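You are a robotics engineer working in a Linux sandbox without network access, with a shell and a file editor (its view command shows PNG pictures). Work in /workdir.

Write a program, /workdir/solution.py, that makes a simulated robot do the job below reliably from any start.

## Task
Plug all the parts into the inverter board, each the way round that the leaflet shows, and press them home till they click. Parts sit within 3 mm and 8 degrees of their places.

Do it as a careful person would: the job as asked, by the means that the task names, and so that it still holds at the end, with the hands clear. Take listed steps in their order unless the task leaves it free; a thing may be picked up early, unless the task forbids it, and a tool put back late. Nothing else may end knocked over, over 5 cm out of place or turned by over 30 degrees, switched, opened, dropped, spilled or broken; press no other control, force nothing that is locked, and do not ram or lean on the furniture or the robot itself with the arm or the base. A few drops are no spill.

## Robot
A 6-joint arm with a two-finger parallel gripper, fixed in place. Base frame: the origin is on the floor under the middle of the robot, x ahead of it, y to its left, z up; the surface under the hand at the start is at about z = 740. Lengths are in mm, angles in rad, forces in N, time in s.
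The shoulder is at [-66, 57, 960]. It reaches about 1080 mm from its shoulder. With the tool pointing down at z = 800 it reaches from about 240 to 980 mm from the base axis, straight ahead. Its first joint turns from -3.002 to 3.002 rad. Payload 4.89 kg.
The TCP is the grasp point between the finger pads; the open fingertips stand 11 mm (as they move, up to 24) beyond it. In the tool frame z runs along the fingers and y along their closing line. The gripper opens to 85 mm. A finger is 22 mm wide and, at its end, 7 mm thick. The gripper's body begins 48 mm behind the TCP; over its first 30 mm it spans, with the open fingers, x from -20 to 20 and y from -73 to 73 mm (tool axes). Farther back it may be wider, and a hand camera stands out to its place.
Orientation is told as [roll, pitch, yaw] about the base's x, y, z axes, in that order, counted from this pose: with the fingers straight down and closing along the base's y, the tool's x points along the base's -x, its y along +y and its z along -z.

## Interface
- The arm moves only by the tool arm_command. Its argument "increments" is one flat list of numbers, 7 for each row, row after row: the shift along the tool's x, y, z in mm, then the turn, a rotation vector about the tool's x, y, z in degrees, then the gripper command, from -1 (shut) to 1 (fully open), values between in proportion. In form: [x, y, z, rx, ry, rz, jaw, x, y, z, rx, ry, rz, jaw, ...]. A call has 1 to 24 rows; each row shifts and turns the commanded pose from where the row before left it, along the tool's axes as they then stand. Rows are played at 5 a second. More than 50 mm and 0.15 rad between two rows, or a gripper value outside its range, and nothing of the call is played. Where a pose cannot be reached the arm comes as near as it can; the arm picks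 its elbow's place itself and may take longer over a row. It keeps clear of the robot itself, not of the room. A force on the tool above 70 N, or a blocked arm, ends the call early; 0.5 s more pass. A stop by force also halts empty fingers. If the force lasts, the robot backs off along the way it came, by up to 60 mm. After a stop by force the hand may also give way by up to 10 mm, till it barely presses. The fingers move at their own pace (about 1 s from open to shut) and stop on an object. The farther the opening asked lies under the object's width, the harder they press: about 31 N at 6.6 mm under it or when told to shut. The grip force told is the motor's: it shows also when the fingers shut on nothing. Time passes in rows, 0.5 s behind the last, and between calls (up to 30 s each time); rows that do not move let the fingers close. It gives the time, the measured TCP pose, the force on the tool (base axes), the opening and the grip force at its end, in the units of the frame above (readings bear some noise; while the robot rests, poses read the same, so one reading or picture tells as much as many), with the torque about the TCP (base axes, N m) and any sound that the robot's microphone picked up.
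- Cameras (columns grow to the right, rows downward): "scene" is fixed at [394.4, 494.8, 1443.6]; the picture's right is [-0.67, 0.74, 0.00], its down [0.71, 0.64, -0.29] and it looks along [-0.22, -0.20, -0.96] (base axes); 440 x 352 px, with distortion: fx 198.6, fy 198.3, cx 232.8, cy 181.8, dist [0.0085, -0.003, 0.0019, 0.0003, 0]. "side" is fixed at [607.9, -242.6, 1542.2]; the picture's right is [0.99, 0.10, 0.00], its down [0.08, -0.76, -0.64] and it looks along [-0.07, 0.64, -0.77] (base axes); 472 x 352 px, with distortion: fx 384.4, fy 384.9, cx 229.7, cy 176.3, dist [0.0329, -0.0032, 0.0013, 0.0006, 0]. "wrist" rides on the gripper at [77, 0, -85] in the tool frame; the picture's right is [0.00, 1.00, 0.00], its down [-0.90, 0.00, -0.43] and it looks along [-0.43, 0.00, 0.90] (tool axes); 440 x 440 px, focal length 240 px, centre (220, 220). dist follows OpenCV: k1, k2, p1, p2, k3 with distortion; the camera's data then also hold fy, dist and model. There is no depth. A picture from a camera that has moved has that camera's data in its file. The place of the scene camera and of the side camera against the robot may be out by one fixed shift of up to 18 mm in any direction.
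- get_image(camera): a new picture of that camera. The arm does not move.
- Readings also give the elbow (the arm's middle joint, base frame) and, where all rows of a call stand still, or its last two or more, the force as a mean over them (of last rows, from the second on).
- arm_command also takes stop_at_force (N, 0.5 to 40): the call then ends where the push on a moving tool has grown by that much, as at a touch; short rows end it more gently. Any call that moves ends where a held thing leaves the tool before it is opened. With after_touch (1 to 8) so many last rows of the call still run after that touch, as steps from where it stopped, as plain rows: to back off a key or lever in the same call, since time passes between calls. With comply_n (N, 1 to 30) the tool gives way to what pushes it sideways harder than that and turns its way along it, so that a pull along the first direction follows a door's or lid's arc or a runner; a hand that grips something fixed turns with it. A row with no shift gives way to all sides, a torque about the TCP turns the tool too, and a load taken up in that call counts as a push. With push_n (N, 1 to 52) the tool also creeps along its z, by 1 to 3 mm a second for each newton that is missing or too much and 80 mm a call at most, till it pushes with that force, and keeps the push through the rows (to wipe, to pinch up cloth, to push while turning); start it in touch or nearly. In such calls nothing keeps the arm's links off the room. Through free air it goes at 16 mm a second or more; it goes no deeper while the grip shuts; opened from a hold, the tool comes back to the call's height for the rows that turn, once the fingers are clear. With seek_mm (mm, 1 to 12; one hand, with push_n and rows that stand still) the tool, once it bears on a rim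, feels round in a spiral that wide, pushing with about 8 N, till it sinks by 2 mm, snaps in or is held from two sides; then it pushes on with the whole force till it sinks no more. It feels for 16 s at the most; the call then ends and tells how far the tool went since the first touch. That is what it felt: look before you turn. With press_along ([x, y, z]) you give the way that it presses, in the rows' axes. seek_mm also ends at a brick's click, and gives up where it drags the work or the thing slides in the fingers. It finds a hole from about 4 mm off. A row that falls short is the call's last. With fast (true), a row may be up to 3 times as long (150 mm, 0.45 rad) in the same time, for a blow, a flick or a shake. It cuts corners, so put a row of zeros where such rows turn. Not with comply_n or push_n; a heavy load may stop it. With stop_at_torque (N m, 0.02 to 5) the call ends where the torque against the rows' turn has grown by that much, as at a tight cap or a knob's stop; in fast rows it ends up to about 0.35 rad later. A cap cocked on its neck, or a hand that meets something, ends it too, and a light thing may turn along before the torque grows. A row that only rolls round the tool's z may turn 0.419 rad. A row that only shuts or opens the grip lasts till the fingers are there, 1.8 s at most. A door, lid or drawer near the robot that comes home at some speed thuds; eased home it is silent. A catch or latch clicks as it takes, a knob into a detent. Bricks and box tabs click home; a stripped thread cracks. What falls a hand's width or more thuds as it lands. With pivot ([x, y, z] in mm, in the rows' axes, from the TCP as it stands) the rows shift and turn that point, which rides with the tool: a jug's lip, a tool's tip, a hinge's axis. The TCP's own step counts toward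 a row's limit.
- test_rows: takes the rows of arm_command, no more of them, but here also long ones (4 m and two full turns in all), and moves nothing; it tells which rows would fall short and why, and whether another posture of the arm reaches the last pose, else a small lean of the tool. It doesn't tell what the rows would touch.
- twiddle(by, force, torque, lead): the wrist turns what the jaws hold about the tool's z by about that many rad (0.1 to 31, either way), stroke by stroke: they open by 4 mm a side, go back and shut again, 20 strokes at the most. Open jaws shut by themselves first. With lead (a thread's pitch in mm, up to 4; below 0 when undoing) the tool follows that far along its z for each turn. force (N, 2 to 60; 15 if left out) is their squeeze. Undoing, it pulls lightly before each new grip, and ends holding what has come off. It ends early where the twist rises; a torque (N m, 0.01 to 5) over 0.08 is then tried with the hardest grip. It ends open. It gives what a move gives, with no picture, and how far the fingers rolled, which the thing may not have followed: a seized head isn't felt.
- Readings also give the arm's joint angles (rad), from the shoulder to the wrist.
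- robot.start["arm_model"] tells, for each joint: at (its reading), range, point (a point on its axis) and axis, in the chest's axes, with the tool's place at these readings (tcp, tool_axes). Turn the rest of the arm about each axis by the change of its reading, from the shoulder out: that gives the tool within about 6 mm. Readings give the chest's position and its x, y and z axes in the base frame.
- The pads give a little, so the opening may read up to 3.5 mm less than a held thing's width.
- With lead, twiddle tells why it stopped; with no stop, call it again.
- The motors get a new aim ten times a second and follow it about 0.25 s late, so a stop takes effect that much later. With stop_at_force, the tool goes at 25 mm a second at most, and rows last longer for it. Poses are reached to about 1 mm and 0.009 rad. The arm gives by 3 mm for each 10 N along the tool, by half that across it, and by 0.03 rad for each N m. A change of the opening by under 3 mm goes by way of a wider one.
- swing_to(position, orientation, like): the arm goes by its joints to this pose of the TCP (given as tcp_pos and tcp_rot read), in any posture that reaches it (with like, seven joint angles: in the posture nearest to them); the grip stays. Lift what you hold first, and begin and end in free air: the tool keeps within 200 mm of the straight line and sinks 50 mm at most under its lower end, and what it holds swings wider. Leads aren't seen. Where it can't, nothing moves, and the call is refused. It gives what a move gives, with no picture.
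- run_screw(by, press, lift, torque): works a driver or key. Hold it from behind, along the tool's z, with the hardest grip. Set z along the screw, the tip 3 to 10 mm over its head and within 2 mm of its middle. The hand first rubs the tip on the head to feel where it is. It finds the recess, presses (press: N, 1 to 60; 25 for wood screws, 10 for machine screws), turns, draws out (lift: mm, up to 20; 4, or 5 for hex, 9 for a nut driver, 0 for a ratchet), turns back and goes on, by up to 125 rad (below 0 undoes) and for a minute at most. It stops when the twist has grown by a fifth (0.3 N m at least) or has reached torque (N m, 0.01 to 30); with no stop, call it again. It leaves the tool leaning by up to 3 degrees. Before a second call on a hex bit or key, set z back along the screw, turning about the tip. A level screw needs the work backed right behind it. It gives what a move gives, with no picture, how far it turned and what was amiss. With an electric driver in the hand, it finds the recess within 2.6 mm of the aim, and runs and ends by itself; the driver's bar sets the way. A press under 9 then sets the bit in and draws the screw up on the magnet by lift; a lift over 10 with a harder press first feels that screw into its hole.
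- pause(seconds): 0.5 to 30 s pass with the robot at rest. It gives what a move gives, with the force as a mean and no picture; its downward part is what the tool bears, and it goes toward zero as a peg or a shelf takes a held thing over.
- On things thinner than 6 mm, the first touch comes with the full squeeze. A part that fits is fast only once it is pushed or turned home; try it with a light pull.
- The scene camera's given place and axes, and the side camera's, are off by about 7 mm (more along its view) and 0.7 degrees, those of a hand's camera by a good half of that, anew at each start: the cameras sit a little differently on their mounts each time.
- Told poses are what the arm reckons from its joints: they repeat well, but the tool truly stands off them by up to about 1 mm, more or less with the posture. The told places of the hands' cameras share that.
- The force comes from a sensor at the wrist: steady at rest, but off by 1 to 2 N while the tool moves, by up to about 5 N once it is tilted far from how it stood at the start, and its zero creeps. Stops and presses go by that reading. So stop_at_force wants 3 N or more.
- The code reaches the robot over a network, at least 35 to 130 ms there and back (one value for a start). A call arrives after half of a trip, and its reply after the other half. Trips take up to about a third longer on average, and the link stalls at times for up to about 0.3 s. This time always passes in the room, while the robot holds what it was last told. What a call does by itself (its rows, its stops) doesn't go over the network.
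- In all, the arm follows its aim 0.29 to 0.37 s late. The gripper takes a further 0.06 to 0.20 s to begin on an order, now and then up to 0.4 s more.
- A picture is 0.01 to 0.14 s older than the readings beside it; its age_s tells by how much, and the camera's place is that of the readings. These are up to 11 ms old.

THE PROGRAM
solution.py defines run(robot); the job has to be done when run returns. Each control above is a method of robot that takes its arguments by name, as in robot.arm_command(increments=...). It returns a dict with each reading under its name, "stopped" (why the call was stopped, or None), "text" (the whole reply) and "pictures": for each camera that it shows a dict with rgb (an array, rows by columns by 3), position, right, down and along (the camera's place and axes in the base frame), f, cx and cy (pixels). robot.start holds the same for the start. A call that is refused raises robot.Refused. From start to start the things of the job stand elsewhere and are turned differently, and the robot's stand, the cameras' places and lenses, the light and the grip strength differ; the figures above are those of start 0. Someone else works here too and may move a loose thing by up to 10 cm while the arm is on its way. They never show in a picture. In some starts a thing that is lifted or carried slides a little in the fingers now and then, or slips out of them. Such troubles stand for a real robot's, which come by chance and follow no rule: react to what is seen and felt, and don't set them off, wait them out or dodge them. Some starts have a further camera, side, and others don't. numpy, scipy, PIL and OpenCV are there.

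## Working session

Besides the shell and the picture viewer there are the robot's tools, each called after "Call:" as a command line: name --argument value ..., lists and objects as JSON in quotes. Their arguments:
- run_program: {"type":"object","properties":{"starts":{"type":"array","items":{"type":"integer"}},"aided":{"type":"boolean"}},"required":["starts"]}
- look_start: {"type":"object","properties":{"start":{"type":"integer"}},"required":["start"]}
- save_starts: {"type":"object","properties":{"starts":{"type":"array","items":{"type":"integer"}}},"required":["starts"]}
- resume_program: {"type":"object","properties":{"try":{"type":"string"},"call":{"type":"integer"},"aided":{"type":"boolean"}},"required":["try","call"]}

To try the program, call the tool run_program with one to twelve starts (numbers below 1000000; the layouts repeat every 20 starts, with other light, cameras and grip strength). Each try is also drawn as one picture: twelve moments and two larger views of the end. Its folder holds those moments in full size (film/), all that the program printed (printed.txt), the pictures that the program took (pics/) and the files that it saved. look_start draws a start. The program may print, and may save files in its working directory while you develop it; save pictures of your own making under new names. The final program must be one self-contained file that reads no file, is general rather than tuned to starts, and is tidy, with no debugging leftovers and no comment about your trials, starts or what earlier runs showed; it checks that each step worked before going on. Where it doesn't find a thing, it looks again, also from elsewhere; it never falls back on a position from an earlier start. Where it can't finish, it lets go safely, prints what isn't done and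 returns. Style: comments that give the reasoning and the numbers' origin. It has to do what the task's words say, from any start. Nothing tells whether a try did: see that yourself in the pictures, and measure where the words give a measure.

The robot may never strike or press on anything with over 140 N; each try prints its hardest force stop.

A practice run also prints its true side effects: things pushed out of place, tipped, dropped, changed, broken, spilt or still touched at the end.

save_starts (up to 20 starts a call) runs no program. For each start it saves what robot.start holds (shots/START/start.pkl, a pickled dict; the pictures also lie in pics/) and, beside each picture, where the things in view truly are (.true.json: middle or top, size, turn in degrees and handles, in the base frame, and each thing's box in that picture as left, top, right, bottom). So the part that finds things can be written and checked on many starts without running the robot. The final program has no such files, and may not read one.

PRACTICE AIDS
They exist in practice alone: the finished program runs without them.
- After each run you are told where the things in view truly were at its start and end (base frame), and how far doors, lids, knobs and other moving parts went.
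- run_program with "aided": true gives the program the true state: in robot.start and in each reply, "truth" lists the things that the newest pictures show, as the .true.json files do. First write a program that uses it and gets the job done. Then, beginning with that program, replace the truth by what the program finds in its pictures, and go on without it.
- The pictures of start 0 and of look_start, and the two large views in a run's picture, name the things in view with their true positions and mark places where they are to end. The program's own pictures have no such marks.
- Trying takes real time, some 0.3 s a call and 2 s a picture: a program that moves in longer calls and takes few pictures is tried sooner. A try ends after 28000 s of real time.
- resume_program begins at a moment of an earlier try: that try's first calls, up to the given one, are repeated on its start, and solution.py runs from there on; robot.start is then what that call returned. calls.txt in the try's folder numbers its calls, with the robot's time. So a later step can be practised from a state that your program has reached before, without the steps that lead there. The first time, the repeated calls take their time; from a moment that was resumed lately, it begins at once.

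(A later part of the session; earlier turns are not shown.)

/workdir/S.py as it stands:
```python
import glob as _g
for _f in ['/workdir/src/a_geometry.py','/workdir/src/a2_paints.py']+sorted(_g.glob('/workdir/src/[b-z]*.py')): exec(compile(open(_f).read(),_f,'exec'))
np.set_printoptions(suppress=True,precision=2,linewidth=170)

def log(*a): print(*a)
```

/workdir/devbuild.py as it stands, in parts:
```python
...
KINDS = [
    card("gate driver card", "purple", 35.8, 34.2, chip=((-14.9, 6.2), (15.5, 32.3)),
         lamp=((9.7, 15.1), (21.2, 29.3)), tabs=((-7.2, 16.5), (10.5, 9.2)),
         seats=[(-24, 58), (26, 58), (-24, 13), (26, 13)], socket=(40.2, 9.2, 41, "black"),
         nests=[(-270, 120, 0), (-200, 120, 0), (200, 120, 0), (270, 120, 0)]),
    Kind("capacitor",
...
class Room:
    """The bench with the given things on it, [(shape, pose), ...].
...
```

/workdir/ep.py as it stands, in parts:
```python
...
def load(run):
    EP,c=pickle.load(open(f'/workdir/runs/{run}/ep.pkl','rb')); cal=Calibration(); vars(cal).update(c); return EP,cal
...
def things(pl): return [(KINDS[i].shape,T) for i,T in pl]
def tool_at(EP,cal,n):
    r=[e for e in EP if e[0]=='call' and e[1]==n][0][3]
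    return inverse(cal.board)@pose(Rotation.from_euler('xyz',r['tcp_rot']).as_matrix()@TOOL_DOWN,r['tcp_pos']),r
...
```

```bash
cd /workdir && cat src/k_job.py
```

```text
# ======================================================================================
# The job
# ======================================================================================

SQUEEZE = 8.0  # asking for this much under a part's width gives the full grip
TOUCH = 5.0  # N; well over the sensor's error in motion
PUSH, HARD_PUSH = 19.0, 30.0  # N; the parts click at 10 to 14 N, more when they go in askew
CLICK_TRAVEL = 3.0  # from where a socket's catch begins to bear till the part is home
EMPTY = 5.0  # fingers that shut farther than this hold no part
LIGHT_PULL = 7.0  # N; a part that has not clicked comes out with less
HOVER = 45.0  # pins this far over a socket or a nest are over all that stands round it
# Coloured parts first: once they are accounted for, they can't be taken for the dark ones.
SEARCH_ORDER = sorted(KINDS, key=lambda kind: (kind.paint == "black", kind.paint == "navy"))
SURVEY_POINTS = np.array([(-340, 20, 10.0), (0, 150, 10), (340, 20, 10)])
LOOKOUTS = np.array([(x, y, 10.0) for x in (-380, 0, 380) for y in (-170, 110)])


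class Part:
    def __init__(self, kind, T):
        self.kind, self.pose, self.home, self.pressed, self.troubles = kind, T, False, False, 0

    @property
    def middle(self):
        return place(self.pose, self.kind.shape.middle)


class Job:
    def __init__(self, robot):
        self.robot, self.calibration = robot, Calibration()
        self.arm, self.rng = Arm(robot, self.calibration), np.random.default_rng(0)
        self.parts = []
        self.held, self.grip = None, None  # the part in the hand, and its pose in the tool's frame
        self.last_seen = []  # where parts were that have gone
        self.refuted = []  # parts that close views did not bear out
        self.mishaps = []  # tool poses at which a step has failed
        self.dragged_from = []  # where parts lay that could not be lifted

    # ---- What is where ----

    def placed(self, *without):
        return [(part.kind.shape, part.pose) for part in self.parts if part not in (*without, self.held)]

    def room(self, *without):
        return Room(self.calibration, self.placed(*without), self.mishaps)

    def loose(self, kind=None):
        return [part for part in self.parts if not part.home and kind in (None, part.kind)]

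    def missing(self, kind):
        return len(kind.seats) - sum(part.kind is kind for part in self.parts)

    def any_missing(self):
        return any(map(self.missing, KINDS))

    def forget(self, part):
        self.parts.remove(part)
        self.last_seen.append(part.middle)

    def refute(self, part):
        self.forget(part)
        self.refuted.append(part)

    def vacant(self, poses, part, *without):
        """Those poses into which a part can be lowered without meeting another."""
        others = Blocks([(TABLE_SHAPE, pose()), *self.placed(part, *without)])
        skin = part.kind.shape.skin(3.5)[0][:, :3]
        return [T for T in poses
                if min(others.gaps(place(T, skin) + height * Z, 0, 3).min() for height in (8, 25, HOVER)) > 2]

    def seats_for(self, part, *without):
        return both_ways(self.vacant(part.kind.seats, part, *without), part.kind.reversible)

    def nests_for(self, part):
        return both_ways(self.vacant(part.kind.nests, part), not part.kind.keyed)

    # ---- Getting about, and looking ----

    def load(self):
        return place(self.grip, self.held.kind.shape.corners) if self.held else None

    def opening(self):
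        return self.arm.width if self.held else self.arm.opening

    def go(self, goal):
        route = self.room().route(self.arm.aim, goal, self.opening(), self.load())
        if route is None:
            raise Trouble("there is no clear way")
        self.arm.travel(route)

    def look(self, point, distances, merit, *at):
        """Goes to a good viewpoint for a point, or for the part there, and takes a view."""
        unknown = [(ON_BOARD, pose())] * self.any_missing()
        room = Room(self.calibration, self.placed() + unknown)
        for farther, hidden in ((1, 0.3), (1.3, 0.3), (1, 0.6), (1.7, 0.3), (1.3, 1), (2, 1)):
            poses = self.room(*at).viewpoints(self.arm.tool, point, np.multiply(distances, farther), merit,
                                              self.rng, hidden)
            for T in itertools.islice(poses, 25):
                route = room.route(self.arm.aim, T, FULL_OPENING)
                if route:
                    self.arm.travel(route)
                    return self.arm.view()
        raise Trouble("there is nowhere to look from")

    def look_round(self, point, distances, count):
        views = []
        for _ in range(count):
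            views.append(self.look(point, distances,
                                   lambda _, toward: novelty(toward, point, views) + 3 * toward[:, 2]))
        return views

    def survey(self):
        return [view for point in SURVEY_POINTS for view in self.look_round(point, (320, 380), 2)]

    def find_board(self):
        """Finds the board from afar; where that fails, again with the hand raised and turned."""
        arm, pictures = self.arm, self.robot.start["pictures"]
        first = arm.measured
        for degrees in (0, 70, -70, 140):
            self.calibration.board = pose()
            T = pose(turn(Z, degrees) @ first[:3, :3], first[:3, 3] + 80 * Z)
            if degrees and joints_for(T) is not None:
                arm.move(shifted(arm.aim, (T[2, 3] - arm.aim[2, 3]) * Z))
                arm.move(T)
                pictures = {camera: arm.picture(camera) for camera in pictures}
            # The square that is searched takes in all that the arm reaches.
            board, match = board_roughly(pictures.values(), (200, 0), 1300, 10, range(0, 360, 5))
            self.calibration.board = board
            # The board matches by 0.7 to 0.85.
            views = self.calibrate_on_board() if match > 0.5 else []
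            log('rough', match)
            if views:
                return views
        raise Trouble("the board was not found")

    def calibrate_on_board(self):
        """Looks from above, then from all round. Gives the views, or none if the board does not fit them."""
        calibration, middle = self.calibration, np.array([0, 0, 45.0])
        views = [self.look(middle + 40 * Y, (400, 440),
                           lambda axes, toward: 8 * toward[:, 2] + np.abs(axes[:, 0, 1]))]
        headings = heading(calibration.board[:3, 0]) + np.arange(-7, 8)
        calibration.board, _ = board_roughly([views[0].picture], calibration.board[:2, 3], 560, 4, headings)
        views[0].settle()
        # About 0.7 of the edges are met where the board is, and 0.25 by chance.
        if calibrate(views, calibration, [20, 6, 3, 0]) < 0.35:
            return []

        def unlike(axes, toward):
            """Turned far from the views before, and tilted by about 30 degrees."""
            turned = np.min([angles_to(axes, view.tool[:3, :3]) for view in views], axis=0)
            return turned / 70 - 1.5 * np.abs(axes[:, 2, 2] + 0.85) + toward[:, 2]

        for _ in range(5):
            views.append(self.look(middle, (210, 270), unlike))
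        met = calibrate(views, calibration, [10, 5, 2, 0, 0, 0])
        log('board', met, calibration.board[:3, 3], twist_between(pose(), calibration.mount_error) * np.repeat([1, 57.3], 3))
        return views if met > 0.45 else []

    def take_stock(self, views):
        """Drops the loose parts that the views show to have gone, and adds those that are missing."""
        def sight(point, known, within=np.inf):
            nearest = sorted((view for view in views if view.shows(point[None])[0] and
                              np.linalg.norm(view.eye - point) < within),
                             key=lambda view: np.linalg.norm(view.eye - point))
            return Sight(nearest[:4], known, point, self.rng)

        def near(point, parts):
            return any(np.linalg.norm(point - part.middle) < 18 for part in parts)

        for part in self.loose():
            if sight(part.middle, self.placed(part), 420).denies(part.kind.shape, part.pose):
                log('  gone', part.kind.name, part.middle)
                self.forget(part)
        for kind in SEARCH_ORDER:
            if not self.missing(kind):
                continue
            known = self.placed()
            # Against the dark nests and the board a part's colour hardly stands out.
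            points = [place(T, kind.shape.middle) for T in kind.nests + kind.seats]
            points += likely_places(kind, views, known, self.missing(kind) + 3)
            fits = [Fit(kind, sight(point, known)) for point in points if not near(point, self.parts)]
            for fit in sorted(fits, key=lambda fit: -fit.strength):
                part = Part(kind, fit.pose)
                doubtful = near(part.middle, [other for other in self.refuted if other.kind is kind])
                convincing = fit.strength > (1.5 if doubtful else 1)
                if self.missing(kind) and convincing and not near(part.middle, self.parts):
                    self.parts.append(part)
                    log('  found', kind.name, part.middle, part.pose[2, :3], np.array([fit.strength, fit.fitting, fit.gain, fit.edges_met]))

    def search(self):
        """Looks for the missing parts: first where they were, then all over the table."""
        here = self.arm.tool[:3, 3]
        lookouts = sorted(LOOKOUTS, key=lambda point: -np.linalg.norm(point - here))
        while self.any_missing() and lookouts:
            self.take_stock(self.look_round((self.last_seen or lookouts).pop(), (250, 330), 3))
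        self.last_seen = []

    def inspect(self, part):
        """Takes close views of a part till its pose, and which way round it is, are sure."""
        kind, views, fit, misses = part.kind, [], None, 0

        def merit(_, toward):
            decisive = telling(kind, fit.pose, fit.rival, toward) if fit else 0
            return novelty(toward, part.middle, views) + 2 * decisive

        for _ in range(9):
            views.append(self.look(part.middle, (160, 200), merit, part))
            known = self.placed(part)
            if views[1:] and Sight(views[-1:], known, part.middle, self.rng).denies(kind.shape, part.pose):
                log('  denied')
                views = views[-1:]  # it has been moved since the views before
            fit = Fit(kind, Sight(views, known, part.middle, self.rng), [part.pose])
            log('  fit', len(views), place(fit.pose, kind.shape.middle), fit.pose[2, :3], 'dbt,lead,str', np.array([fit.doubt, fit.lead, fit.strength]))
            if fit.strength < 1.0:
                misses += 1
            elif len(views) > 1:
                part.pose = fit.pose
                if len(views) >= 3 and fit.doubt < 0.35 and fit.lead > 80:
                    break
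            if misses == 2:
                self.refute(part)
                raise Trouble(f"the {kind.name} is not where it was")
        self.check_neighbours(part, views)

    def check_neighbours(self, part, views):
        for other in self.loose():
            if other is not part and np.linalg.norm(other.middle - part.middle) < 130:
                sight = Sight(views, self.placed(other), other.middle, self.rng)
                fit = Fit(other.kind, sight, [other.pose])
                if fit.strength > 1.2 and fit.doubt < 0.6:
                    other.pose = fit.pose
                elif sight.denies(other.kind.shape, other.pose):
                    self.forget(other)
                    raise Trouble(f"the {other.kind.name} beside it is not where it was")

    # ---- Handling ----

    def reach_down(self, tool):
        """Lowers the fingers beside a part. A stop at speed may be a mere jolt, so it tries again slowly."""
        arm = self.arm
        for speed in (25, 8):
            arm.feel_toward(tool, TOUCH, speed)
            log('  at part', arm.stopped, twist_between(tool, arm.tool)[:3])
            if apart(arm.tool, tool)[0] < 2.5:
                return
        if apart(arm.tool, tool)[0] > 3.5:
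            raise Trouble("the fingers met something on the way down")

    def pick_up(self, part, move):
        arm, kind = self.arm, part.kind
        opening = move.width + 2 * move.slacks[0]
        arm.set_opening(opening)
        self.go(stand_off(kind, part.pose, part.pose @ move.hold, move.width))
        # A last look shows that it is still there, and where as this posture of the arm sees it.
        view = arm.view()
        sight = Sight([view], self.placed(part), part.middle, self.rng)
        belief = part.pose, np.diag(np.repeat([0.8, np.radians(1)], 3) ** -2)
        T, _, edges_met = sight.sharpen(kind.shape, part.pose, belief)
        seen, fitting, gain = sight.support(kind.shape, T)
        log('  last look', twist_between(part.pose, T, kind.shape.middle) * np.repeat([1, 57.3], 3), np.array([edges_met, fitting, gain]))
        if seen > 150 and fitting + gain + edges_met < 0.8:
            raise Trouble(f"the {kind.name} has moved")
        tool = T @ move.hold
        arm.move(arm.aim_for(stand_off(kind, T, tool, move.width), view.tool))
        self.reach_down(arm.aim_for(tool, arm.tool))
        grip = inverse(arm.tool) @ T
        arm.set_opening(max(move.width - SQUEEZE, 0))
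        width = arm.width
        log('  width', arm.width, move.width, arm.force)
        if not -4 < width - move.width < 3:
            arm.set_opening(opening)
            raise Trouble(f"the fingers shut at {width:.0f} mm, not on the {kind.name}")
        # The pads have centred and squared the part. Told to shut, they grip it hardest.
        planned = inverse(move.hold)
        off = twist_between(planned, grip, kind.shape.middle)[:3] * (1, 0, 1)
        self.held, self.grip = part, shifted(planned, off)
        arm.set_opening(0)
        arm.move(shifted(arm.aim, (kind.pin_length + 10) * Z), 6)

    def check_grip(self, any_roll=False):
        """Takes a view, and finds in it how the part sits in the hand."""
        part, view = self.held, self.arm.view()
        T = held_pose(part.kind, view, self.placed(), view.tool @ self.grip, self.rng, any_roll)
        if T is None or self.arm.width < EMPTY:
            raise Trouble(f"the {part.kind.name} is not in the hand as it was")
        self.grip, part.pose = inverse(view.tool) @ T, T
        return view

    def slack_at(self, goal):
        """The best slack for letting go at a goal with the present grip, and the gap that it leaves."""
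        gaps = [min(slack, goal.clearance(inverse(self.grip), self.arm.width, slack)) for slack in SLACKS]
        return SLACKS[np.argmax(gaps)], max(gaps)

    def line_up(self, goal):
        """Brings the pins to just over their holes. Gives the part's pose when it is fully in."""
        arm, part, target = self.arm, self.held, goal.pose
        over = (part.kind.pin_length + 3) * Z
        for _ in range(4):
            if self.slack_at(goal)[1] < 0.3:
< truncated lines 300-326 >
....arm
        before = arm.tool @ self.grip
        # The arm gives by 0.3 to 0.6 mm for each newton, so these come to 30 N or more.
        for step in (7, 4, 4, 4):
            arm.feel_toward(shifted(arm.aim, -step * Z), HARD_PUSH, 10)
            log('  pushed', arm.clicked, -self.height_over(before), arm.force)
            if arm.clicked or arm.force[2] > HARD_PUSH or self.height_over(before) < -CLICK_TRAVEL - 2:
                break
        arm.play([arm.tool])
        if not arm.clicked:
            # Then the part has stayed where it was, and the fingers have slid down it.
            self.grip = inverse(arm.tool) @ shifted(arm.tool @ self.grip, -self.height_over(before) * Z)

    def push_in(self, target, clicks):
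        """Puts the pins into their holes; in a socket it pushes on to the click. True if it went home."""
        arm, entered = self.arm, self.held.kind.pin_length - 2.5
        arm.clicked = False
        log('  before touch', twist_between(target, arm.tool @ self.grip) * np.repeat([1, 57.3], 3))
        # So far that it touches also if the part sits higher in the hand than it seems to.
        arm.feel_toward(shifted(arm.aim, -(self.height_over(target) + 9) * Z), TOUCH + 1, 10)
        log('  touch', arm.stopped, arm.clicked, twist_between(target, arm.tool @ self.grip) * np.repeat([1, 57.3], 3), arm.force)
        if not clicks:
            if self.height_over(target) > entered:
                self.feel_in(TOUCH + 4)
            return self.height_over(target) < entered
        if not arm.clicked and self.height_over(target) > entered:
            self.feel_in(PUSH)
        if not arm.clicked and self.height_over(target) < entered:
            self.push_till_click()
        return arm.clicked

    def put_in(self, goal):
        """Puts the held part into a seat or a nest."""
        arm, part = self.arm, self.held
        pins = part.kind.pin_length
        hover = shifted(goal.pose, (pins + HOVER) * Z)
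        self.go(hover @ inverse(self.grip))
        # A round part that lay on its stripe shows only now how it is turned.
        if part.kind.round and part.pose[2, 0] < 0.3 and part.pose[2, 2] < 0.7:
            self.check_grip(any_roll=True)
            self.go(hover @ inverse(self.grip))
        self.check_grip()
        for attempt in range(3):
            target = self.line_up(goal)
            if self.push_in(target, goal.use == "seat"):
                part.home = goal.use == "seat"
                break
            # With its pins in but no click, it is let go and then pressed with the fingertips.
            self.check_grip()
            log('  not in', twist_between(target, part.pose) * np.repeat([1, 57.3], 3))
            if attempt and stands_in(part.pose, [target], pins - 2, 4) is not None:
                break
            out = (pins + 6 + target[2, 3] - part.pose[2, 3]) * Z
            if arm.feel_toward(shifted(arm.aim, out), LIGHT_PULL, 8):
                log('  holds')
                break
            self.check_grip()
        else:
            raise Trouble(f"the {part.kind.name} would not go in")
        self.let_go(goal)

    def lay_down(self, goal):
        arm = self.arm
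        self.go(shifted(goal.pose, (HOVER + 10) * Z) @ inverse(self.grip))
        self.check_grip()
        if arm.feel_toward(shifted(goal.pose, 12 * Z) @ inverse(self.grip), TOUCH, 25):
            arm.move(shifted(arm.aim, 10 * Z))
            raise Trouble("something lies where the part was to be laid")
        arm.feel_toward(shifted(arm.aim, -18 * Z), TOUCH - 1, 8)
        log('  laid', twist_between(goal.pose, arm.tool @ self.grip)[:3])
        self.let_go(goal)

    def let_go(self, goal):
        arm, part, width = self.arm, self.held, self.arm.width
        arm.set_opening(width + 2 * self.slack_at(goal)[0])
        self.held, part.pose = None, goal.pose
        arm.move(stand_off(part.kind, part.pose, arm.aim, width), 8)
        self.withdraw()

    def withdraw(self):
        """Takes the empty hand straight up over everything, and opens it."""
        self.arm.move(self.room().raised(self.arm.aim, 110, self.arm.opening), 25)
        self.arm.set_opening(FULL_OPENING)

    def press_home(self, part, seat):
        """Presses with the shut fingertips on a part that stands in its socket."""
        arm, kind = self.arm, part.kind
        room, top = self.room(part), place(seat, kind.height * Z)
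        # The fingers shut along the board, so that both tips bear on a card's upper edge.
        tools = [pose(turn(Z, yaw) @ TOOL_DOWN, top + fingertip(0) * Z) for yaw in (90, -90, 0, 180)]
        tool = max(tools, key=lambda T: min(*room.gaps([T], 0), 5))
        arm.set_opening(0)
        self.go(shifted(tool, (kind.pin_length + 10) * Z))
        arm.clicked = False
        arm.feel_toward(shifted(tool, -(3 + 0.4 * HARD_PUSH) * Z), HARD_PUSH, 8)
        log('  pressed', arm.clicked, twist_between(tool, arm.tool)[:3])
        if not arm.clicked and arm.tool[2, 3] - tool[2, 3] > CLICK_TRAVEL:
            raise Trouble(f"the {kind.name} could not be pressed home")
        part.pose, part.home, part.pressed = seat, True, True
        self.withdraw()

    def set_aside(self):
        """Puts the held part down with the grip that it has: in a nest, lying, or else as it is."""
        part, room = self.held, self.room()
        spot = free_spots(room, part.middle + self.rng.normal(0, 300, 3))[0]
        for use, poses in (("nest", self.nests_for(part)), ("floor", lying_poses(part.kind, spot)),
                           ("floor", turned_poses(part.kind, part.pose, spot))):
            goals = [Stop(room, part.kind, T, use) for T in poses]
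            goals = [goal for goal in goals if self.slack_at(goal)[1] > 0.5]
            if goals:
                goal = max(goals, key=lambda goal: -(goal.pose @ inverse(self.grip))[2, 2])
                try:
                    return self.put_in(goal) if use == "nest" else self.lay_down(goal)
                except Trouble as trouble:
                    if not self.still_held():
                        raise trouble
        raise Trouble(f"there is nowhere to put the {part.kind.name}")

    def set_down_here(self):
        """The last resort: lowers the held part onto whatever is under it, and lets go."""
        arm, part = self.arm, self.held
        try:
            arm.feel_toward(shifted(arm.aim, -(place(arm.tool, self.load())[:, 2].min() + 20) * Z), TOUCH, 25)
        finally:
            self.held, part.pose = None, arm.tool @ self.grip
            self.forget(part)
            arm.set_opening(arm.width + 2 * SLACKS[1])

    def still_held(self):
        """Lets the fingers shut as far as they can. If they are empty, the part is lost."""
        if self.held:
            self.arm.play([self.arm.aim] * 3)
            if self.arm.width < EMPTY:
                self.held.pose = self.arm.tool @ self.grip
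                self.held.pose[2, 3] = floor_under(self.held.middle)
                self.forget(self.held)
                self.held = None
        return self.held is not None

    def recover(self):
        """Ends with the hand empty, open and over everything."""
        for put_down in (self.set_aside, self.set_aside, self.set_aside, self.set_down_here):
            try:
                if self.still_held():
                    put_down()
                return self.withdraw()
            except Trouble as trouble:
                print(f"While clearing up: {trouble}.")

    # ---- The steps ----

    def carry(self, part, move):
        log('  plan', move.goal.use, move.goal.pose[:3, 3], round(move.cost, 1), move.width, move.slacks, 'lean', np.degrees(np.arccos([-(T @ move.hold)[2, 2] - 1e-9 for T in (part.pose, move.goal.pose)])).round())
        start = part.pose
        # One that is hooked is dragged out first. Where that has failed twice, lifting is all that is left.
        tries = sum(np.linalg.norm(middle - part.middle) < 10 for middle in self.dragged_from)
        if tries < 2 and is_hooked(self.room(part), part.kind, start):
            return self.drag(part)
        try:
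            self.pick_up(part, move)
            if move.goal.use == "floor":
                self.lay_down(move.goal)
            else:
                self.put_in(move.goal)
        except Trouble:
            self.mishaps += [T @ move.hold for T in (start, move.goal.pose)[:1 + bool(self.held)]]
            raise

    def drag(self, part):
        """Slides a part that can't be gripped to a freer place. It is then looked for anew."""
        arm = self.arm
        self.dragged_from.append(part.middle)
        way = plan_drag(self.room(part), part.kind, part.pose, self.rng)
        if len(way) < 2:
            raise Trouble(f"the fingers can't get at the {part.kind.name}")
        log('  drag', way[0][:3, 3], (way[-1] - way[0])[:3, 3], apart(way[0], way[-1])[1], way[0][:3, 2])
        arm.set_opening(0)
        self.go(shifted(way[0], 15 * Z))
        touched = arm.feel_toward(shifted(way[0], -7 * Z), TOUCH - 1, 8)
        height = arm.tool[2, 3] - way[0][2, 3]
        log('  on top', touched, height)
        if not touched or height > 5:
            raise Trouble(f"the fingertips did not come to bear on the {part.kind.name}")
        # The arm gives, so 3 mm lower it presses with about 6 N. The pads hold better than the floor.
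        rows = [shifted(T, (height - 3) * Z) for a, b in itertools.pairwise(way) for T in rows_between(a, b)]
        arm.play([shifted(arm.aim, -3 * Z)])
        arm.play(rows, stop_at_force=2 * TOUCH)
        log('  dragged', arm.stopped, (arm.tool - way[0])[:3, 3], arm.force)
        part.pose = arm.tool @ inverse(way[0]) @ part.pose
        self.forget(part)
        self.withdraw()

    def plan(self, part, *without):
        return plan_move(self.room(part, *without), part.kind, part.pose, self.seats_for(part, *without),
                         self.nests_for(part))

    def make_room(self, part):
        """Moves away a loose part that keeps the hand from this one or its seat; or else this one."""
        places = np.array([part.middle, *[seat[:3, 3] for seat in part.kind.seats]])
        near = [other for other in self.loose()
                if other is not part and np.linalg.norm(places - other.middle, axis=1).min() < 110]
        culprit = part
        if near and self.plan(part, *near).goal:
            near.sort(key=lambda other: np.linalg.norm(places - other.middle, axis=1).min())
            culprit = next((other for other in near if self.plan(part, other).goal), near[0])
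            self.inspect(culprit)
        nests = self.nests_for(culprit)
        move = plan_removal(self.room(culprit), culprit.kind, culprit.pose, nests, part.middle)
        return self.carry(culprit, move) if move.goal else self.drag(culprit)

    def advance(self, kind):
        """Takes one part of a kind a step toward its seat."""
        if self.any_missing():
            self.search()
        if not self.loose(kind):
            raise Trouble(f"a {kind.name} is missing")
        # One that lies on the board is in the way; one on its side needs the most room to go in.
        part = min(self.loose(kind),
                   key=lambda part: (part.troubles, floor_under(part.middle) < PCB_TOP, part.pose[2, 2] > 0.7,
                                     np.linalg.norm(part.middle - self.arm.tool[:3, 3])))
        try:
            self.inspect(part)
            # One that stands in its socket is pressed, unless it leans much: then it is taken out
            # and put in anew. Where the one fails, the other gets its turn.
            most_lean = (9, 14, 0)[part.troubles % 3]
            seat = stands_in(part.pose, self.seats_for(part), kind.pin_length - 1, most_lean)
            if seat is not None:
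                return self.press_home(part, seat)
            move = self.plan(part)
            return self.carry(part, move) if move.goal else self.make_room(part)
        except Trouble:
            part.troubles += 1
            if part.troubles >= 6 and part in self.parts and part is not self.held:
                self.refute(part)  # it may not be what it seemed
            raise

    def left(self, kind):
        return len(kind.seats) - sum(part.home for part in self.parts if part.kind is kind)

    def attempt(self, kind, step, *args):
        """Runs a step. Where it fails, it clears up, so that another try can follow."""
        try:
            step(*args)
            return True
        except Trouble as trouble:
            print(f"{kind.name}: {trouble}; looking again.")
            self.recover()
            return False

    def plug_in(self, kind):
        failures = 0
        for _ in range(10 + 4 * len(kind.seats)):
            if not self.left(kind):
                return
            log(kind.name, round(self.arm.time))
            if failures and failures % 3 == 0:
                # Things may no longer be where they are thought to be.
                self.attempt(kind, lambda: self.take_stock(self.survey()))
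            failures = 0 if self.attempt(kind, self.advance, kind) else failures + 1

    def all_home(self):
        """Looks over the board. A part that has gone is to be found again; one that leans is pressed."""
        views, leaning = self.look_round(np.array([0, 0, 50.0]), (220, 260), 3), []
        for part in [part for part in self.parts if part.home]:
            sight = Sight(views, self.placed(part), part.middle, self.rng)
            shape, top = part.kind.shape, part.kind.height * Z
            seen = sight.sharpen(shape, sight.climb(shape, np.array([part.pose] * 12), NEAR_SEARCH)[0])[0]
            log('  final', part.kind.name, np.array(sight.support(shape, part.pose)), place(seen, top) - place(part.pose, top))
            if sight.denies(shape, part.pose):
                self.forget(part)
            # From here the top of a part that is home seldom shows more than 2 mm out of place.
            elif np.linalg.norm(place(seen, top) - place(part.pose, top)) > 2.4 and not part.pressed:
                leaning.append(part)
        for part in leaning:
            part.home, part.troubles = False, 1
            self.attempt(part.kind, self.press_home, part, part.pose)
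        return not leaning and not any(map(self.left, KINDS))

    def work(self):
        views = self.find_board() + self.survey()
        balance_colours(views, self.calibration)
        self.take_stock(views)
        for _ in range(3):
            for kind in KINDS:
                self.plug_in(kind)
            if self.all_home():
                break

    def run(self):
        try:
            self.work()
        except Trouble as trouble:
            print(f"Giving up: {trouble}.")
        undone = [f"{self.left(kind)} x {kind.name}" for kind in KINDS if self.left(kind)]
        print("Not plugged in: " + ", ".join(undone) if undone else "All parts are plugged in.")


def run(robot):
    Job(robot).run()
```

```bash
cd /workdir && cat src/i_room.py
```

```text
# ======================================================================================
# Keeping clear of things: routes and viewpoints
# ======================================================================================

BERTH = 12.0  # kept on the way, where the arm lags and cuts corners by a few mm
GROUND = Blocks(GROUND_SHAPES)
COLUMN = Shape([Prism(circle(90, *SHOULDER[:2]), 0, SHOULDER[2] + 90, "any", smooth=True)])
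# Loose parts may be anywhere by now. None is taller than this, so all sideways moves pass over it.
CLUTTER = Blocks([(TABLE_SHAPE, pose(None, 58 * Z))])
# The same for a part that is not accounted for, and may lie on the board.
ON_BOARD = Shape([box(span(280), span(180), (0, 105), "any")])


class Room:
    """The bench with the given things on it, [(shape, pose), ...].

    mishaps: tool poses at which a step has failed.
    """

    def __init__(self, calibration, things, mishaps=()):
        self.board, self.base, self.mishaps = calibration.board, inverse(calibration.board), mishaps
        self.things = Blocks([*FIXTURES, (COLUMN, self.base), *things])

    def joints(self, T):
        return joints_for(self.board @ T)

    def mishaps_at(self, T):
        return sum(np.less(apart(T, other), (30, 25)).all() for other in self.mishaps)

    def gaps(self, poses, opening, load=None, ground=GROUND):
        """The least gap to the things, and to the ground, of the robot at these poses.

        load: points of a held part in the tool's frame. Out of reach counts as no gap at all.
        """
        hand = hand_balls(round(opening))
        # Only the fingers' shape is known closely; the rest gets a margin, the arm a larger one.
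        hand = hand + np.outer(np.arange(len(hand)) >= 2 * len(FINGER), (0, 0, 0, 2))
        if load is not None:
            hand = np.vstack([hand, np.c_[load, np.ones(len(load))]])
        everything = []
        for T in poses:
            q = self.joints(T)
            if q is None:
                return -99.0, -99.0
            arm = arm_balls(q)
            everything += [np.c_[place(T, hand[:, :3]), hand[:, 3]],
                           np.c_[place(self.base, arm[:, :3]), arm[:, 3] + 8]]
        everything = np.vstack(everything)
        return tuple(blocks.gaps(everything[:, :3], everything[:, 3], 2 * BERTH).min()
                     for blocks in (self.things, ground))

    def glides(self, A, B, length):
        """Ways from A to B: the tool turns as the joints would; it goes straight, or as they would."""
        first, last = self.joints(A), self.joints(B)
        if first is None or last is None:
            yield rows_between(A, B, length)
            return
        for straight in (True, False):
            count = len(rows_between(A, B, length))
            while True:
                shares = np.linspace(0, 1, count + 1)
                poses = [self.base @ chain(first + share * (last - first))[0] for share in shares]
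                if straight:
                    poses = [pose(T[:3, :3], between(A, B, share)[:3, 3]) for T, share in zip(poses, shares)]
                excess = (np.array([apart(*pair) for pair in itertools.pairwise(poses)]) /
                          (length, ROW_TURN)).max()
                if excess <= 1.001:
                    break
                count = math.ceil(count * excess)
            joints = [self.joints(T) for T in poses]
            if all(q is not None for q in joints) and np.abs(np.diff(joints, axis=0)).max() < 0.4:
                yield poses[1:]

    def leg(self, A, B, opening, load, upright=None):
        """Rows of a clear way from A to B, or None. An upright leg gives its lower end."""
        ground, berth, length = CLUTTER, BERTH, ROW_LENGTH
        if upright is not None:
            # Close to its end the way can be no wider than that is.
            ground, berth, length = GROUND, min(BERTH, min(self.gaps([upright], opening, load)) - 1.5), 25
        for poses in self.glides(A, B, length):
            halfway = [between(a, b, 0.5) for a, b in zip([A, *poses], poses)]
            if min(self.gaps(poses + halfway, opening, load, ground)) >= berth:
                return poses
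        return None

    def raised(self, T, height, opening, load=None):
        """T lifted till the hand and its load are that high, and drawn in till it is in reach."""
        hand = hand_balls(round(opening))
        lowest = (place(T, hand[:, :3])[:, 2] - hand[:, 3]).min()
        if load is not None:
            lowest = min(lowest, place(T, load)[:, 2].min())
        inward = unit((place(self.base, SHOULDER) - T[:3, 3]) * (1, 1, 0))
        for drawn in (0, 15, 30, 60, 100, 150, -30, -60, -100):
            lifted = shifted(T, max(height - lowest, 0) * Z + drawn * inward)
            if self.joints(lifted) is not None:
                return lifted
        return T

    def route(self, start, goal, opening, load=None):
        """Rows from start to goal, no higher than they need be; None if no way is found."""
        if min(self.gaps([goal], opening, load)) < 1:
            return None
        direct = self.leg(start, goal, opening, load)
        if direct:
            return direct
        for height in (70, 100, 125, 160, 220, 320):
            up, over = (self.raised(T, height, opening, load) for T in (start, goal))
            legs = [self.leg(start, up, opening, load, start), self.leg(up, over, opening, load),
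                    self.leg(over, goal, opening, load, goal)]
            if all(legs):
                # A row of rest at each corner keeps the arm from cutting it.
                return [*legs[0], up, *legs[1], over, *legs[2]]
        return None

    def hidden_share(self, points, eye):
        """The share of the points that things hide from an eye."""
        rays = points[:, None] + np.arange(8, 130, 4)[:, None] * unit(eye - points)[:, None]
        return (self.things.gaps(rays.reshape(-1, 3), 0, 1).reshape(len(points), -1) < 1).any(1).mean()

    def viewpoints(self, tool, point, distances, merit, rng, hidden, count=1500):
        """Tool poses from which the camera sees a point, but for a hidden share; the better ones first.

        merit rates the tool's axes and the directions from the point to the camera; the time to
        get there from tool, and a leaning hand, count against it.
        """
        yaws = np.where(rng.random(count) < 0.5, heading(tool[:3, 1]) - 90 + rng.normal(0, 15, count),
                        rng.uniform(0, 360, count))
        leans = rng.normal(0, 1, (count, 3)) * (1, 1, 0) * rng.uniform(0, 0.45, (count, 1))
        axes = (Rotation.from_rotvec(leans) * Rotation.from_rotvec(np.outer(np.radians(yaws), Z))).as_matrix()
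        axes = axes @ TOOL_DOWN
        # The point goes into the picture's upper half, or between the open fingers.
        slants = np.where(rng.random((count, 1)) < 0.75, rng.uniform((-0.4, -0.5), (0.4, -0.05), (count, 2)),
                          rng.uniform((-0.06, -0.05), (0.06, 0.25), (count, 2)))
        toward = -np.einsum("nij,nj->ni", axes @ MOUNT[:3, :3], unit(np.c_[slants, np.ones(count)]))
        eyes = point + toward * rng.uniform(*distances, (count, 1))
        places = eyes - axes @ MOUNT[:3, 3]
        rows = np.maximum(np.linalg.norm(places - tool[:3, 3], axis=1) / ROW_LENGTH,
                          angles_to(axes, tool[:3, :3]) / ROW_TURN)
        merits = merit(axes, toward) - 0.015 * rows - 0.3 * (leans ** 2).sum(1)
        around = point + 10 * ball_of_directions(14)[:7]
        for i in np.argsort(-merits):
            T = pose(axes[i], places[i])
            # The fingers must be free to shut there, too.
            if (all(min(self.gaps([T], opening, None, CLUTTER)) > BERTH for opening in (FULL_OPENING, 40, 0))
                    and self.hidden_share(around, eyes[i]) <= hidden):
                yield T


def angles_to(axes, R):
    """Degrees between each of several rotations and one more."""
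    return np.degrees(np.arccos(np.clip((np.einsum("nij,ij->n", axes, R) - 1) / 2, -1, 1)))


def novelty(toward, point, views):
    """Merit of directions to look from: aslant by about 30 degrees, and unlike those before."""
    merit = -((np.degrees(np.arccos(toward[:, 2])) - 32) / 35) ** 2
    earlier = [unit(view.eye - point) for view in views if view.shows(point[None])[0]]
    if earlier:
        nearest = np.degrees(np.arccos(np.clip(toward @ np.transpose(earlier), -1, 1))).min(1)
        merit += 1.5 * np.minimum(nearest / 55, 1)
    return merit
```

```bash
cd /workdir && sed -n 292,332p src/k_job.py; cat src/h_arm.py
```

```text
        return SLACKS[np.argmax(gaps)], max(gaps)

    def line_up(self, goal):
        """Brings the pins to just over their holes. Gives the part's pose when it is fully in."""
        arm, part, target = self.arm, self.held, goal.pose
        over = (part.kind.pin_length + 3) * Z
        for _ in range(4):
            if self.slack_at(goal)[1] < 0.3:
                raise Trouble(f"the {part.kind.name} has slid, and the fingers no longer fit beside it")
            if arm.feel_toward(shifted(target, over) @ inverse(self.grip), TOUCH, 25):
                log('  touched early', (arm.tool @ self.grip)[2, 3] - target[2, 3] - part.kind.pin_length)
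                arm.move(shifted(arm.aim, 4 * Z))
            view = self.check_grip()
            shift = board_shift(view, self.placed() + [(part.kind.shape, part.pose)], goal.pose[:3, 3])
            target = shifted(goal.pose, shift)
            off, angle = apart(part.pose, shifted(target, over))
            log('  lined up', 'shift', shift, 'off', twist_between(shifted(target, over), part.pose) * np.repeat([1, 57.3], 3), 'aim-tool', (arm.aim - view.tool)[:3, 3])
            if off < 3.5 and angle < 4:
                arm.move(arm.aim_for(shifted(target, over) @ inverse(self.grip), view.tool))
                return target
        raise Trouble(f"the {part.kind.name} could not be lined up")

    def height_over(self, target):
        return (self.arm.tool @ self.grip)[2, 3] - target[2, 3]

    def feel_in(self, force):
        """Feels round for the holes, and pushes on into them."""
        arm = self.arm
        arm.play([arm.aim], push_n=force, seek_mm=4, press_along=(-arm.aim[2, :3]).tolist())
        log('  seek', arm.why[:90], arm.clicked, (arm.tool @ self.grip)[:3, 3], arm.force)
        arm.play([arm.tool])

    def push_till_click(self):
        """Pushes step by step: under a long hard push the part would be driven up between the pads."""
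        arm = self.arm
        before = arm.tool @ self.grip
        # The arm gives by 0.3 to 0.6 mm for each newton, so these come to 30 N or more.
        for step in (7, 4, 4, 4):
            arm.feel_toward(shifted(arm.aim, -step * Z), HARD_PUSH, 10)
            log('  pushed', arm.clicked, -self.height_over(before), arm.force)
            if arm.clicked or arm.force[2] > HARD_PUSH or self.height_over(before) < -CLICK_TRAVEL - 2:

# ======================================================================================
# Driving the arm
# ======================================================================================

ROW_LENGTH, ROW_TURN, ROWS_A_CALL = 46.0, 8.2, 24  # just under the robot's limits; mm, degrees


class Trouble(Exception):
    """A step did not work. The job looks again and tries anew."""


def rows_between(A, B, length=ROW_LENGTH):
    """Poses on the straight way from A to B, with B but without A."""
    distance, angle = apart(A, B)
    count = max(1, math.ceil(max(distance / length, angle / ROW_TURN)))
    return [between(A, B, (i + 1) / count) for i in range(count)]


class Arm:
    """Takes and tells poses in the board's frame.

    The robot adds each row to the pose it was last told, which it does not tell back, and from
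    which the tool may lag by a millimetre of friction or more under load. So that pose is kept
    here, as the aim.
    """

    def __init__(self, robot, calibration):
        self.robot, self.calibration, self.clicked = robot, calibration, False
        self.note(robot.start)
        self.commanded, self.opening = self.measured, min(self.width, FULL_OPENING)

    def note(self, reply):
        R = Rotation.from_euler("xyz", reply["tcp_rot"]).as_matrix() @ TOOL_DOWN
        self.measured, self.width = pose(R, reply["tcp_pos"]), reply["gripper_width"]
        self.base_force = np.array(reply["ft_force"], float)
        self.time, self.why, self.stopped = reply["t"], str(reply.get("stopped")), bool(reply.get("stopped"))  # dev
        self.clicked |= "snap" in str(reply.get("heard"))

    @property
    def tool(self):
        return inverse(self.calibration.board) @ self.measured

    @property
    def aim(self):
        return inverse(self.calibration.board) @ self.commanded

    @property
    def force(self):
        return self.base_force @ self.calibration.board[:3, :3]

    def play(self, poses, **options):
        """Runs through the poses, one a row. Tells why the robot stopped early, or None."""
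        jaw = float(np.clip(2 * self.opening / FULL_OPENING - 1, -1, 1))
        for first in range(0, len(poses), ROWS_A_CALL):
            rows, last = [], self.commanded
            for T in poses[first:first + ROWS_A_CALL]:
                T = self.calibration.board @ T
                step, last = inverse(last) @ T, T
                rows += [*step[:3, 3].tolist(), *np.degrees(rotvec(step[:3, :3])).tolist(), jaw]
            try:
                reply = self.robot.arm_command(increments=rows, **options)
            except self.robot.Refused as refusal:
                raise Trouble(f"the robot refused a move ({refusal})") from refusal
            self.note(reply)
            self.commanded = last
            if reply["stopped"] or "push_n" in options:
                # The robot has chosen its own place. A turn that was done still stands.
                turned = apart(last, self.measured)[1] < 1.5
                self.commanded = pose((last if turned else self.measured)[:3, :3], self.measured[:3, 3])
                return reply["stopped"]
        return None

    def travel(self, poses):
        """Runs through free air, and comes to rest so that a picture can be taken."""
        way = [self.aim, *poses]
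        stopped = self.play([*poses, poses[-1], poses[-1]])
        distance, angle = apart(self.commanded, self.measured)
        # At rest in free air the tool shows where the aim truly is, but for friction.
        self.commanded = between(self.commanded, self.measured, 1 if distance > 2 or angle > 1 else 0.3)
        if stopped:
            raise Trouble(f"the arm was stopped ({stopped})")
        if distance > 8 or angle > 4:
            # The robot keeps clear of itself and may be in a corner now. The way it came is open.
            back = way[np.argmin([sum(apart(T, self.tool)) for T in way])::-1]
            self.play(rows_between(self.aim, back[0]) + back)
            raise Trouble("the arm fell short of its goal")

    def move(self, T, length=ROW_LENGTH):
        self.travel(rows_between(self.aim, T, length))

    def feel_toward(self, T, force, speed):
        """Goes straight toward T, at speed mm a second, till it feels the force. True if it did."""
        poses = rows_between(self.aim, T, speed / 5)
        stopped = self.play([*poses, T], stop_at_force=force)
        if stopped and "as much as was asked" not in stopped:
            raise Trouble(f"the arm stopped ({stopped})")
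        return stopped is not None

    def aim_for(self, T, tool):
        """The aim that takes the tool, now seen at tool, to T in spite of the joints' friction.

        About half of the lag that friction has left stays over a small move.
        """
        return shifted(T, np.clip((self.aim[:3, 3] - tool[:3, 3]) / 2, -1, 1))

    def set_opening(self, opening):
        self.opening = opening
        self.play([self.aim])

    def picture(self, camera="wrist"):
        reply = self.robot.get_image(camera=camera)
        self.clicked |= "snap" in str(reply.get("heard"))
        return reply["pictures"][camera]

    def view(self):
        return View(self.picture(), self.width, self.calibration)
```

```bash
cd /workdir && ls runs | tail -8; grep -n -B14 -A6 "no clear way" runs/027_start128/log.txt | head -120; cat rec.py; cat rp.py; cat ep.py
```

```text
026_start110
026_start113
026_start116
027_start122
027_start125
027_start128
027_start131
027_start134
514-  at part False [-0.00 0.07 -0.40]
515-  width 20.3 20.2 [-0.35 0.35 1.40]
516-DROP [52.4 45.1 99.6]
517-orange terminal block: dropped on purpose; looking again.
518-orange terminal block 1906
519-  found orange terminal block [51.8 44.9 46.3] [-0.01 0.01 1.00] [2.33 0.81 0.61 0.91]
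520-  fit 1 [51.8 46.0 47.1] [-0.00 0.01 1.00] dbt,lead,str [1.26 119 2.60]
521-  fit 2 [52.1 45.4 45.6] [-0.01 0.02 1.00] dbt,lead,str [0.27 165 2.38]
522-  fit 3 [51.7 45.1 45.7] [-0.01 0.02 1.00] dbt,lead,str [0.22 320 2.21]
523-      #912 truth-inspected [-0.44 0.47 0.18] tilt 0/1
524-  plan seat [-112 -73.0 41.0] 6.6 20.2 [4.0 6.0] lean [1.00 0.00]
525-  last look [0.18 0.05 0.23 -0.35 -0.04 -0.30] [0.81 0.87 0.70]
526-  at part False [-0.06 0.21 0.13]
527-  width 20.3 20.2 [0.21 0.92 0.70]
528:orange terminal block: there is no clear way; looking again.


# ---- dev recorder ----
import pickle, io, contextlib
NM={'round capacitor':'capacitor','black relay':'relay','yellow fuse':'fuse'}
EP=[]; STATE={'n':0,'truth':None}; SH={id(k.shape):i for i,k in enumerate(KINDS)}
class Proxy:
    def __init__(s,r): s.r=r; s.start=r.start; s.Refused=r.Refused
    def arm_command(s,**k):
        STATE['n']+=1; rep=s.r.arm_command(**k)
        EP.append(('call',STATE['n'],{a:b for a,b in k.items()},{a:b for a,b in rep.items() if a not in('pictures',)}))
        if rep.get('heard') and 'snap' not in str(rep['heard']): log('      HEARD',rep['heard'])
        return rep
    def get_image(s,**k):
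        STATE['n']+=1; rep=s.r.get_image(**k); STATE['truth']=rep.get('truth')
        for p in rep['pictures'].values(): p['n']=STATE['n']
        EP.append(('pic',STATE['n'],rep.get('truth'))); return rep
def pl(things): return [(SH[id(s)],T) for s,T in things]
def vs(views): return [(v.picture['n'],v.opening) for v in views]
def truth_err(kind,T,c):
    m=place(c.board@T,kind.shape.middle)+(0,0,748-c.board[2,3]); ts=[t for t in STATE['truth'] or [] if NM.get(t['name'],t['name'])==kind.name]
    if not ts: return 'no truth'
    t=min(ts,key=lambda t:np.linalg.norm(t['centre']-m))
    return '%s tilt %s/%.0f'%((t['centre']-m)@c.board[:3,:3],t.get('tilt'),np.degrees(np.arccos(np.clip(T[2,2],-1,1))))
_Sight=Sight.__init__
def _s(self,views,known,point,rng,radius=70,held=False):
    _Sight(self,views,known,point,rng,radius,held); self.rec=(vs(views),pl(known),point)
Sight.__init__=_s
_Fit=Fit.__init__
def _f(self,kind,sight,hints=()):
    _Fit(self,kind,sight,hints); EP.append(('fit',STATE['n'],KINDS.index(kind),sight.rec,list(hints),dict(vars(self))))
Fit.__init__=_f
_held=held_pose
def held_pose(kind,view,known,expected,rng,any_roll):
    T=_held(kind,view,known,expected,rng,any_roll); EP.append(('held',STATE['n'],KINDS.index(kind),vs([view]),pl(known),expected,T))
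    log('      #%d truth-expected'%STATE['n'],truth_err(kind,expected,view.calibration),'' if T is None else '| -result '+truth_err(kind,T,view.calibration)); return T
_insp=Job.inspect
def _i(self,part):
    _insp(self,part); log('      #%d truth-inspected'%STATE['n'],truth_err(part.kind,part.pose,self.calibration))
Job.inspect=_i
_run=run
def run(robot):
    job=None; buf=io.StringIO()
    np.set_printoptions(suppress=True,precision=1,linewidth=250,formatter={'float':lambda v:'%.2f'%v if abs(v)<3 else '%.1f'%v if abs(v)<100 else '%.0f'%v})
    try:
        with contextlib.redirect_stdout(buf):
            job=Job(Proxy(robot)); job.run()
    finally:
        open('log.txt','w').write(buf.getvalue()); pickle.dump((EP,dict(vars(job.calibration)) if job else None),open('ep.pkl','wb'))
        L=buf.getvalue().splitlines(); print(sum('looking again' in l for l in L),'troubles;',L[-1])
from S import *
import json,glob,pickle,dv,sys
from PIL import Image
KD={k.name:k for k in KINDS}
def pics(run):
    out={}
    for f in sorted(glob.glob(f'/workdir/runs/{run}/pics/*_wrist.png'),key=lambda f:int(f.split('/')[-1].split('_')[0])):
        d=json.load(open(f[:-4]+'.json')); d['rgb']=np.array(Image.open(f).convert('RGB')); out[int(f.split('/')[-1].split('_')[0])]=d
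    return out
def calib(run,P):
    import lay
    n=int(run.split('start')[1])%20; o,y,_=lay.board(n); c=Calibration(); c.board=pose(turn(Z,y),(*o,747))
    V=[View(P[k],85,c) for k in list(P)[1:13]]
    calibrate(V[:1],c,[20,6,3,0]); m=calibrate(V[:6],c,[10,5,2,0,0,0]); [v.settle() for v in V]; balance_colours(V,c); return c
def crop(v,point,placed=(),half=45,size=260,gamma=0.6):
    px=v.project(np.array(point,float)); r=half*v.scale_at(np.array(point,float)); s=size/(2*r)
    M=np.array([[s,0,size/2-s*px[0]],[0,s,size/2-s*px[1]]]); im=cv2.warpAffine(v.rgb,M,(size,size),flags=cv2.INTER_CUBIC)
    im=(255*np.clip(im*v.calibration.gain/255,0,1)**gamma).astype(np.uint8).copy()
    for (sh,T),col in zip(placed,[(0,255,255),(255,0,0),(255,255,0)]*9):
        p,_,_=visible_edges(v,sh,T,lambda q:v.shows(q,False))
        for q in v.project(p)@M[:,:2].T+M[:,2]: cv2.circle(im,(int(q[0]*8),int(q[1]*8)),6,col,-1,cv2.LINE_AA,3)
    return im
def sheet(tiles,n,name='a'):
    tiles=list(tiles)
    while len(tiles)%n: tiles.append(tiles[0]*0)
    cv2.imwrite(f'/workdir/v/{name}.png',np.vstack([np.hstack(tiles[i:i+n]) for i in range(0,len(tiles),n)])[...,::-1])
from rp import *
def load(run):
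    EP,c=pickle.load(open(f'/workdir/runs/{run}/ep.pkl','rb')); cal=Calibration(); vars(cal).update(c); return EP,cal
@functools.lru_cache(maxsize=None)
def picfiles(run):
    ns=[int(l.split()[0]) for l in open(f'/workdir/runs/{run}/calls.txt') if 'get_image' in l]
    fs=sorted(glob.glob(f'/workdir/runs/{run}/pics/*.png'),key=lambda f:int(f.split('/')[-1].split('_')[0]))
    fs=[f for f in fs if not f.split('/')[-1].startswith('000_')]
    assert len(fs)==len(ns),(len(fs),len(ns))
    return dict(zip(ns,fs))
def pic(run,n):
    f=picfiles(run)[n]
    d=json.load(open(f[:-4]+'.json')); d['rgb']=np.array(Image.open(f).convert('RGB')); d['n']=n; return d
def things(pl): return [(KINDS[i].shape,T) for i,T in pl]
def tool_at(EP,cal,n):
    r=[e for e in EP if e[0]=='call' and e[1]==n][0][3]
    return inverse(cal.board)@pose(Rotation.from_euler('xyz',r['tcp_rot']).as_matrix()@TOOL_DOWN,r['tcp_pos']),r
np.set_printoptions(suppress=True,precision=2,linewidth=200)
```

```bash
cd /workdir && export OMP_NUM_THREADS=1 && cat > t_way.py <<'E'
from ep import *
import sys
run='027_start128'
EP,cal=load(run)
for e in EP:
    if 910<=e[1]<=930:
        if e[0]=='call': print(e[1],'call',len(e[2]['increments'])//7,{k:v for k,v in e[2].items() if k!='increments'},tool_at(EP,cal,e[1])[0][:3,3],e[3]['gripper_width'],e[3]['stopped'])
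        else: print(e[1],e[0])
f=[e for e in EP if e[0]=='fit' and e[1]==912][0]
kind=KINDS[f[2]]; T=f[5]['pose']; th=things(f[3][1])
print(kind.name,T)
room=Room(cal,th)
last=[e[1] for e in EP if e[0]=='call' and e[1]<=930]
import pickle
for n in last[-8:]:
    tool,r=tool_at(EP,cal,n); print(n,tool[:3,3],r['gripper_width'])
E
python3 t_way.py
```

```text
910 pic
910 fit
911 call 5 {} [146.7   37.15  98.98] 85.3 None
912 pic
912 fit
913 call 1 {} [146.63  37.23  99.08] 28.3 None
914 call 24 {} [ 56.93  33.26 125.01] 28.3 None
915 call 6 {} [52.3  33.18 97.41] 28.3 None
916 pic
917 call 3 {} [53.36 33.11 97.41] 28.3 None
918 call 7 {'stop_at_force': 5.0} [52.19 32.97 70.41] 28.3 None
919 call 1 {} [52.19 32.97 70.41] 20.3 None
920 call 1 {} [52.19 32.97 70.41] 20.3 None
921 call 6 {} [52.36 33.4  88.31] 20.3 None
922 call 3 {} [52.29 33.47 88.21] 20.3 None
923 call 3 {} [52.29 33.47 88.21] 20.3 None
orange terminal block [[ 1.   -0.03  0.01 51.7 ]
 [ 0.03  1.   -0.02 45.21]
 [-0.01  0.02  1.   39.6 ]
 [ 0.    0.    0.    1.  ]]
915 [52.3  33.18 97.41] 28.3
917 [53.36 33.11 97.41] 28.3
918 [52.19 32.97 70.41] 28.3
919 [52.19 32.97 70.41] 20.3
920 [52.19 32.97 70.41] 20.3
921 [52.36 33.4  88.31] 20.3
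922 [52.29 33.47 88.21] 20.3
923 [52.29 33.47 88.21] 20.3
```

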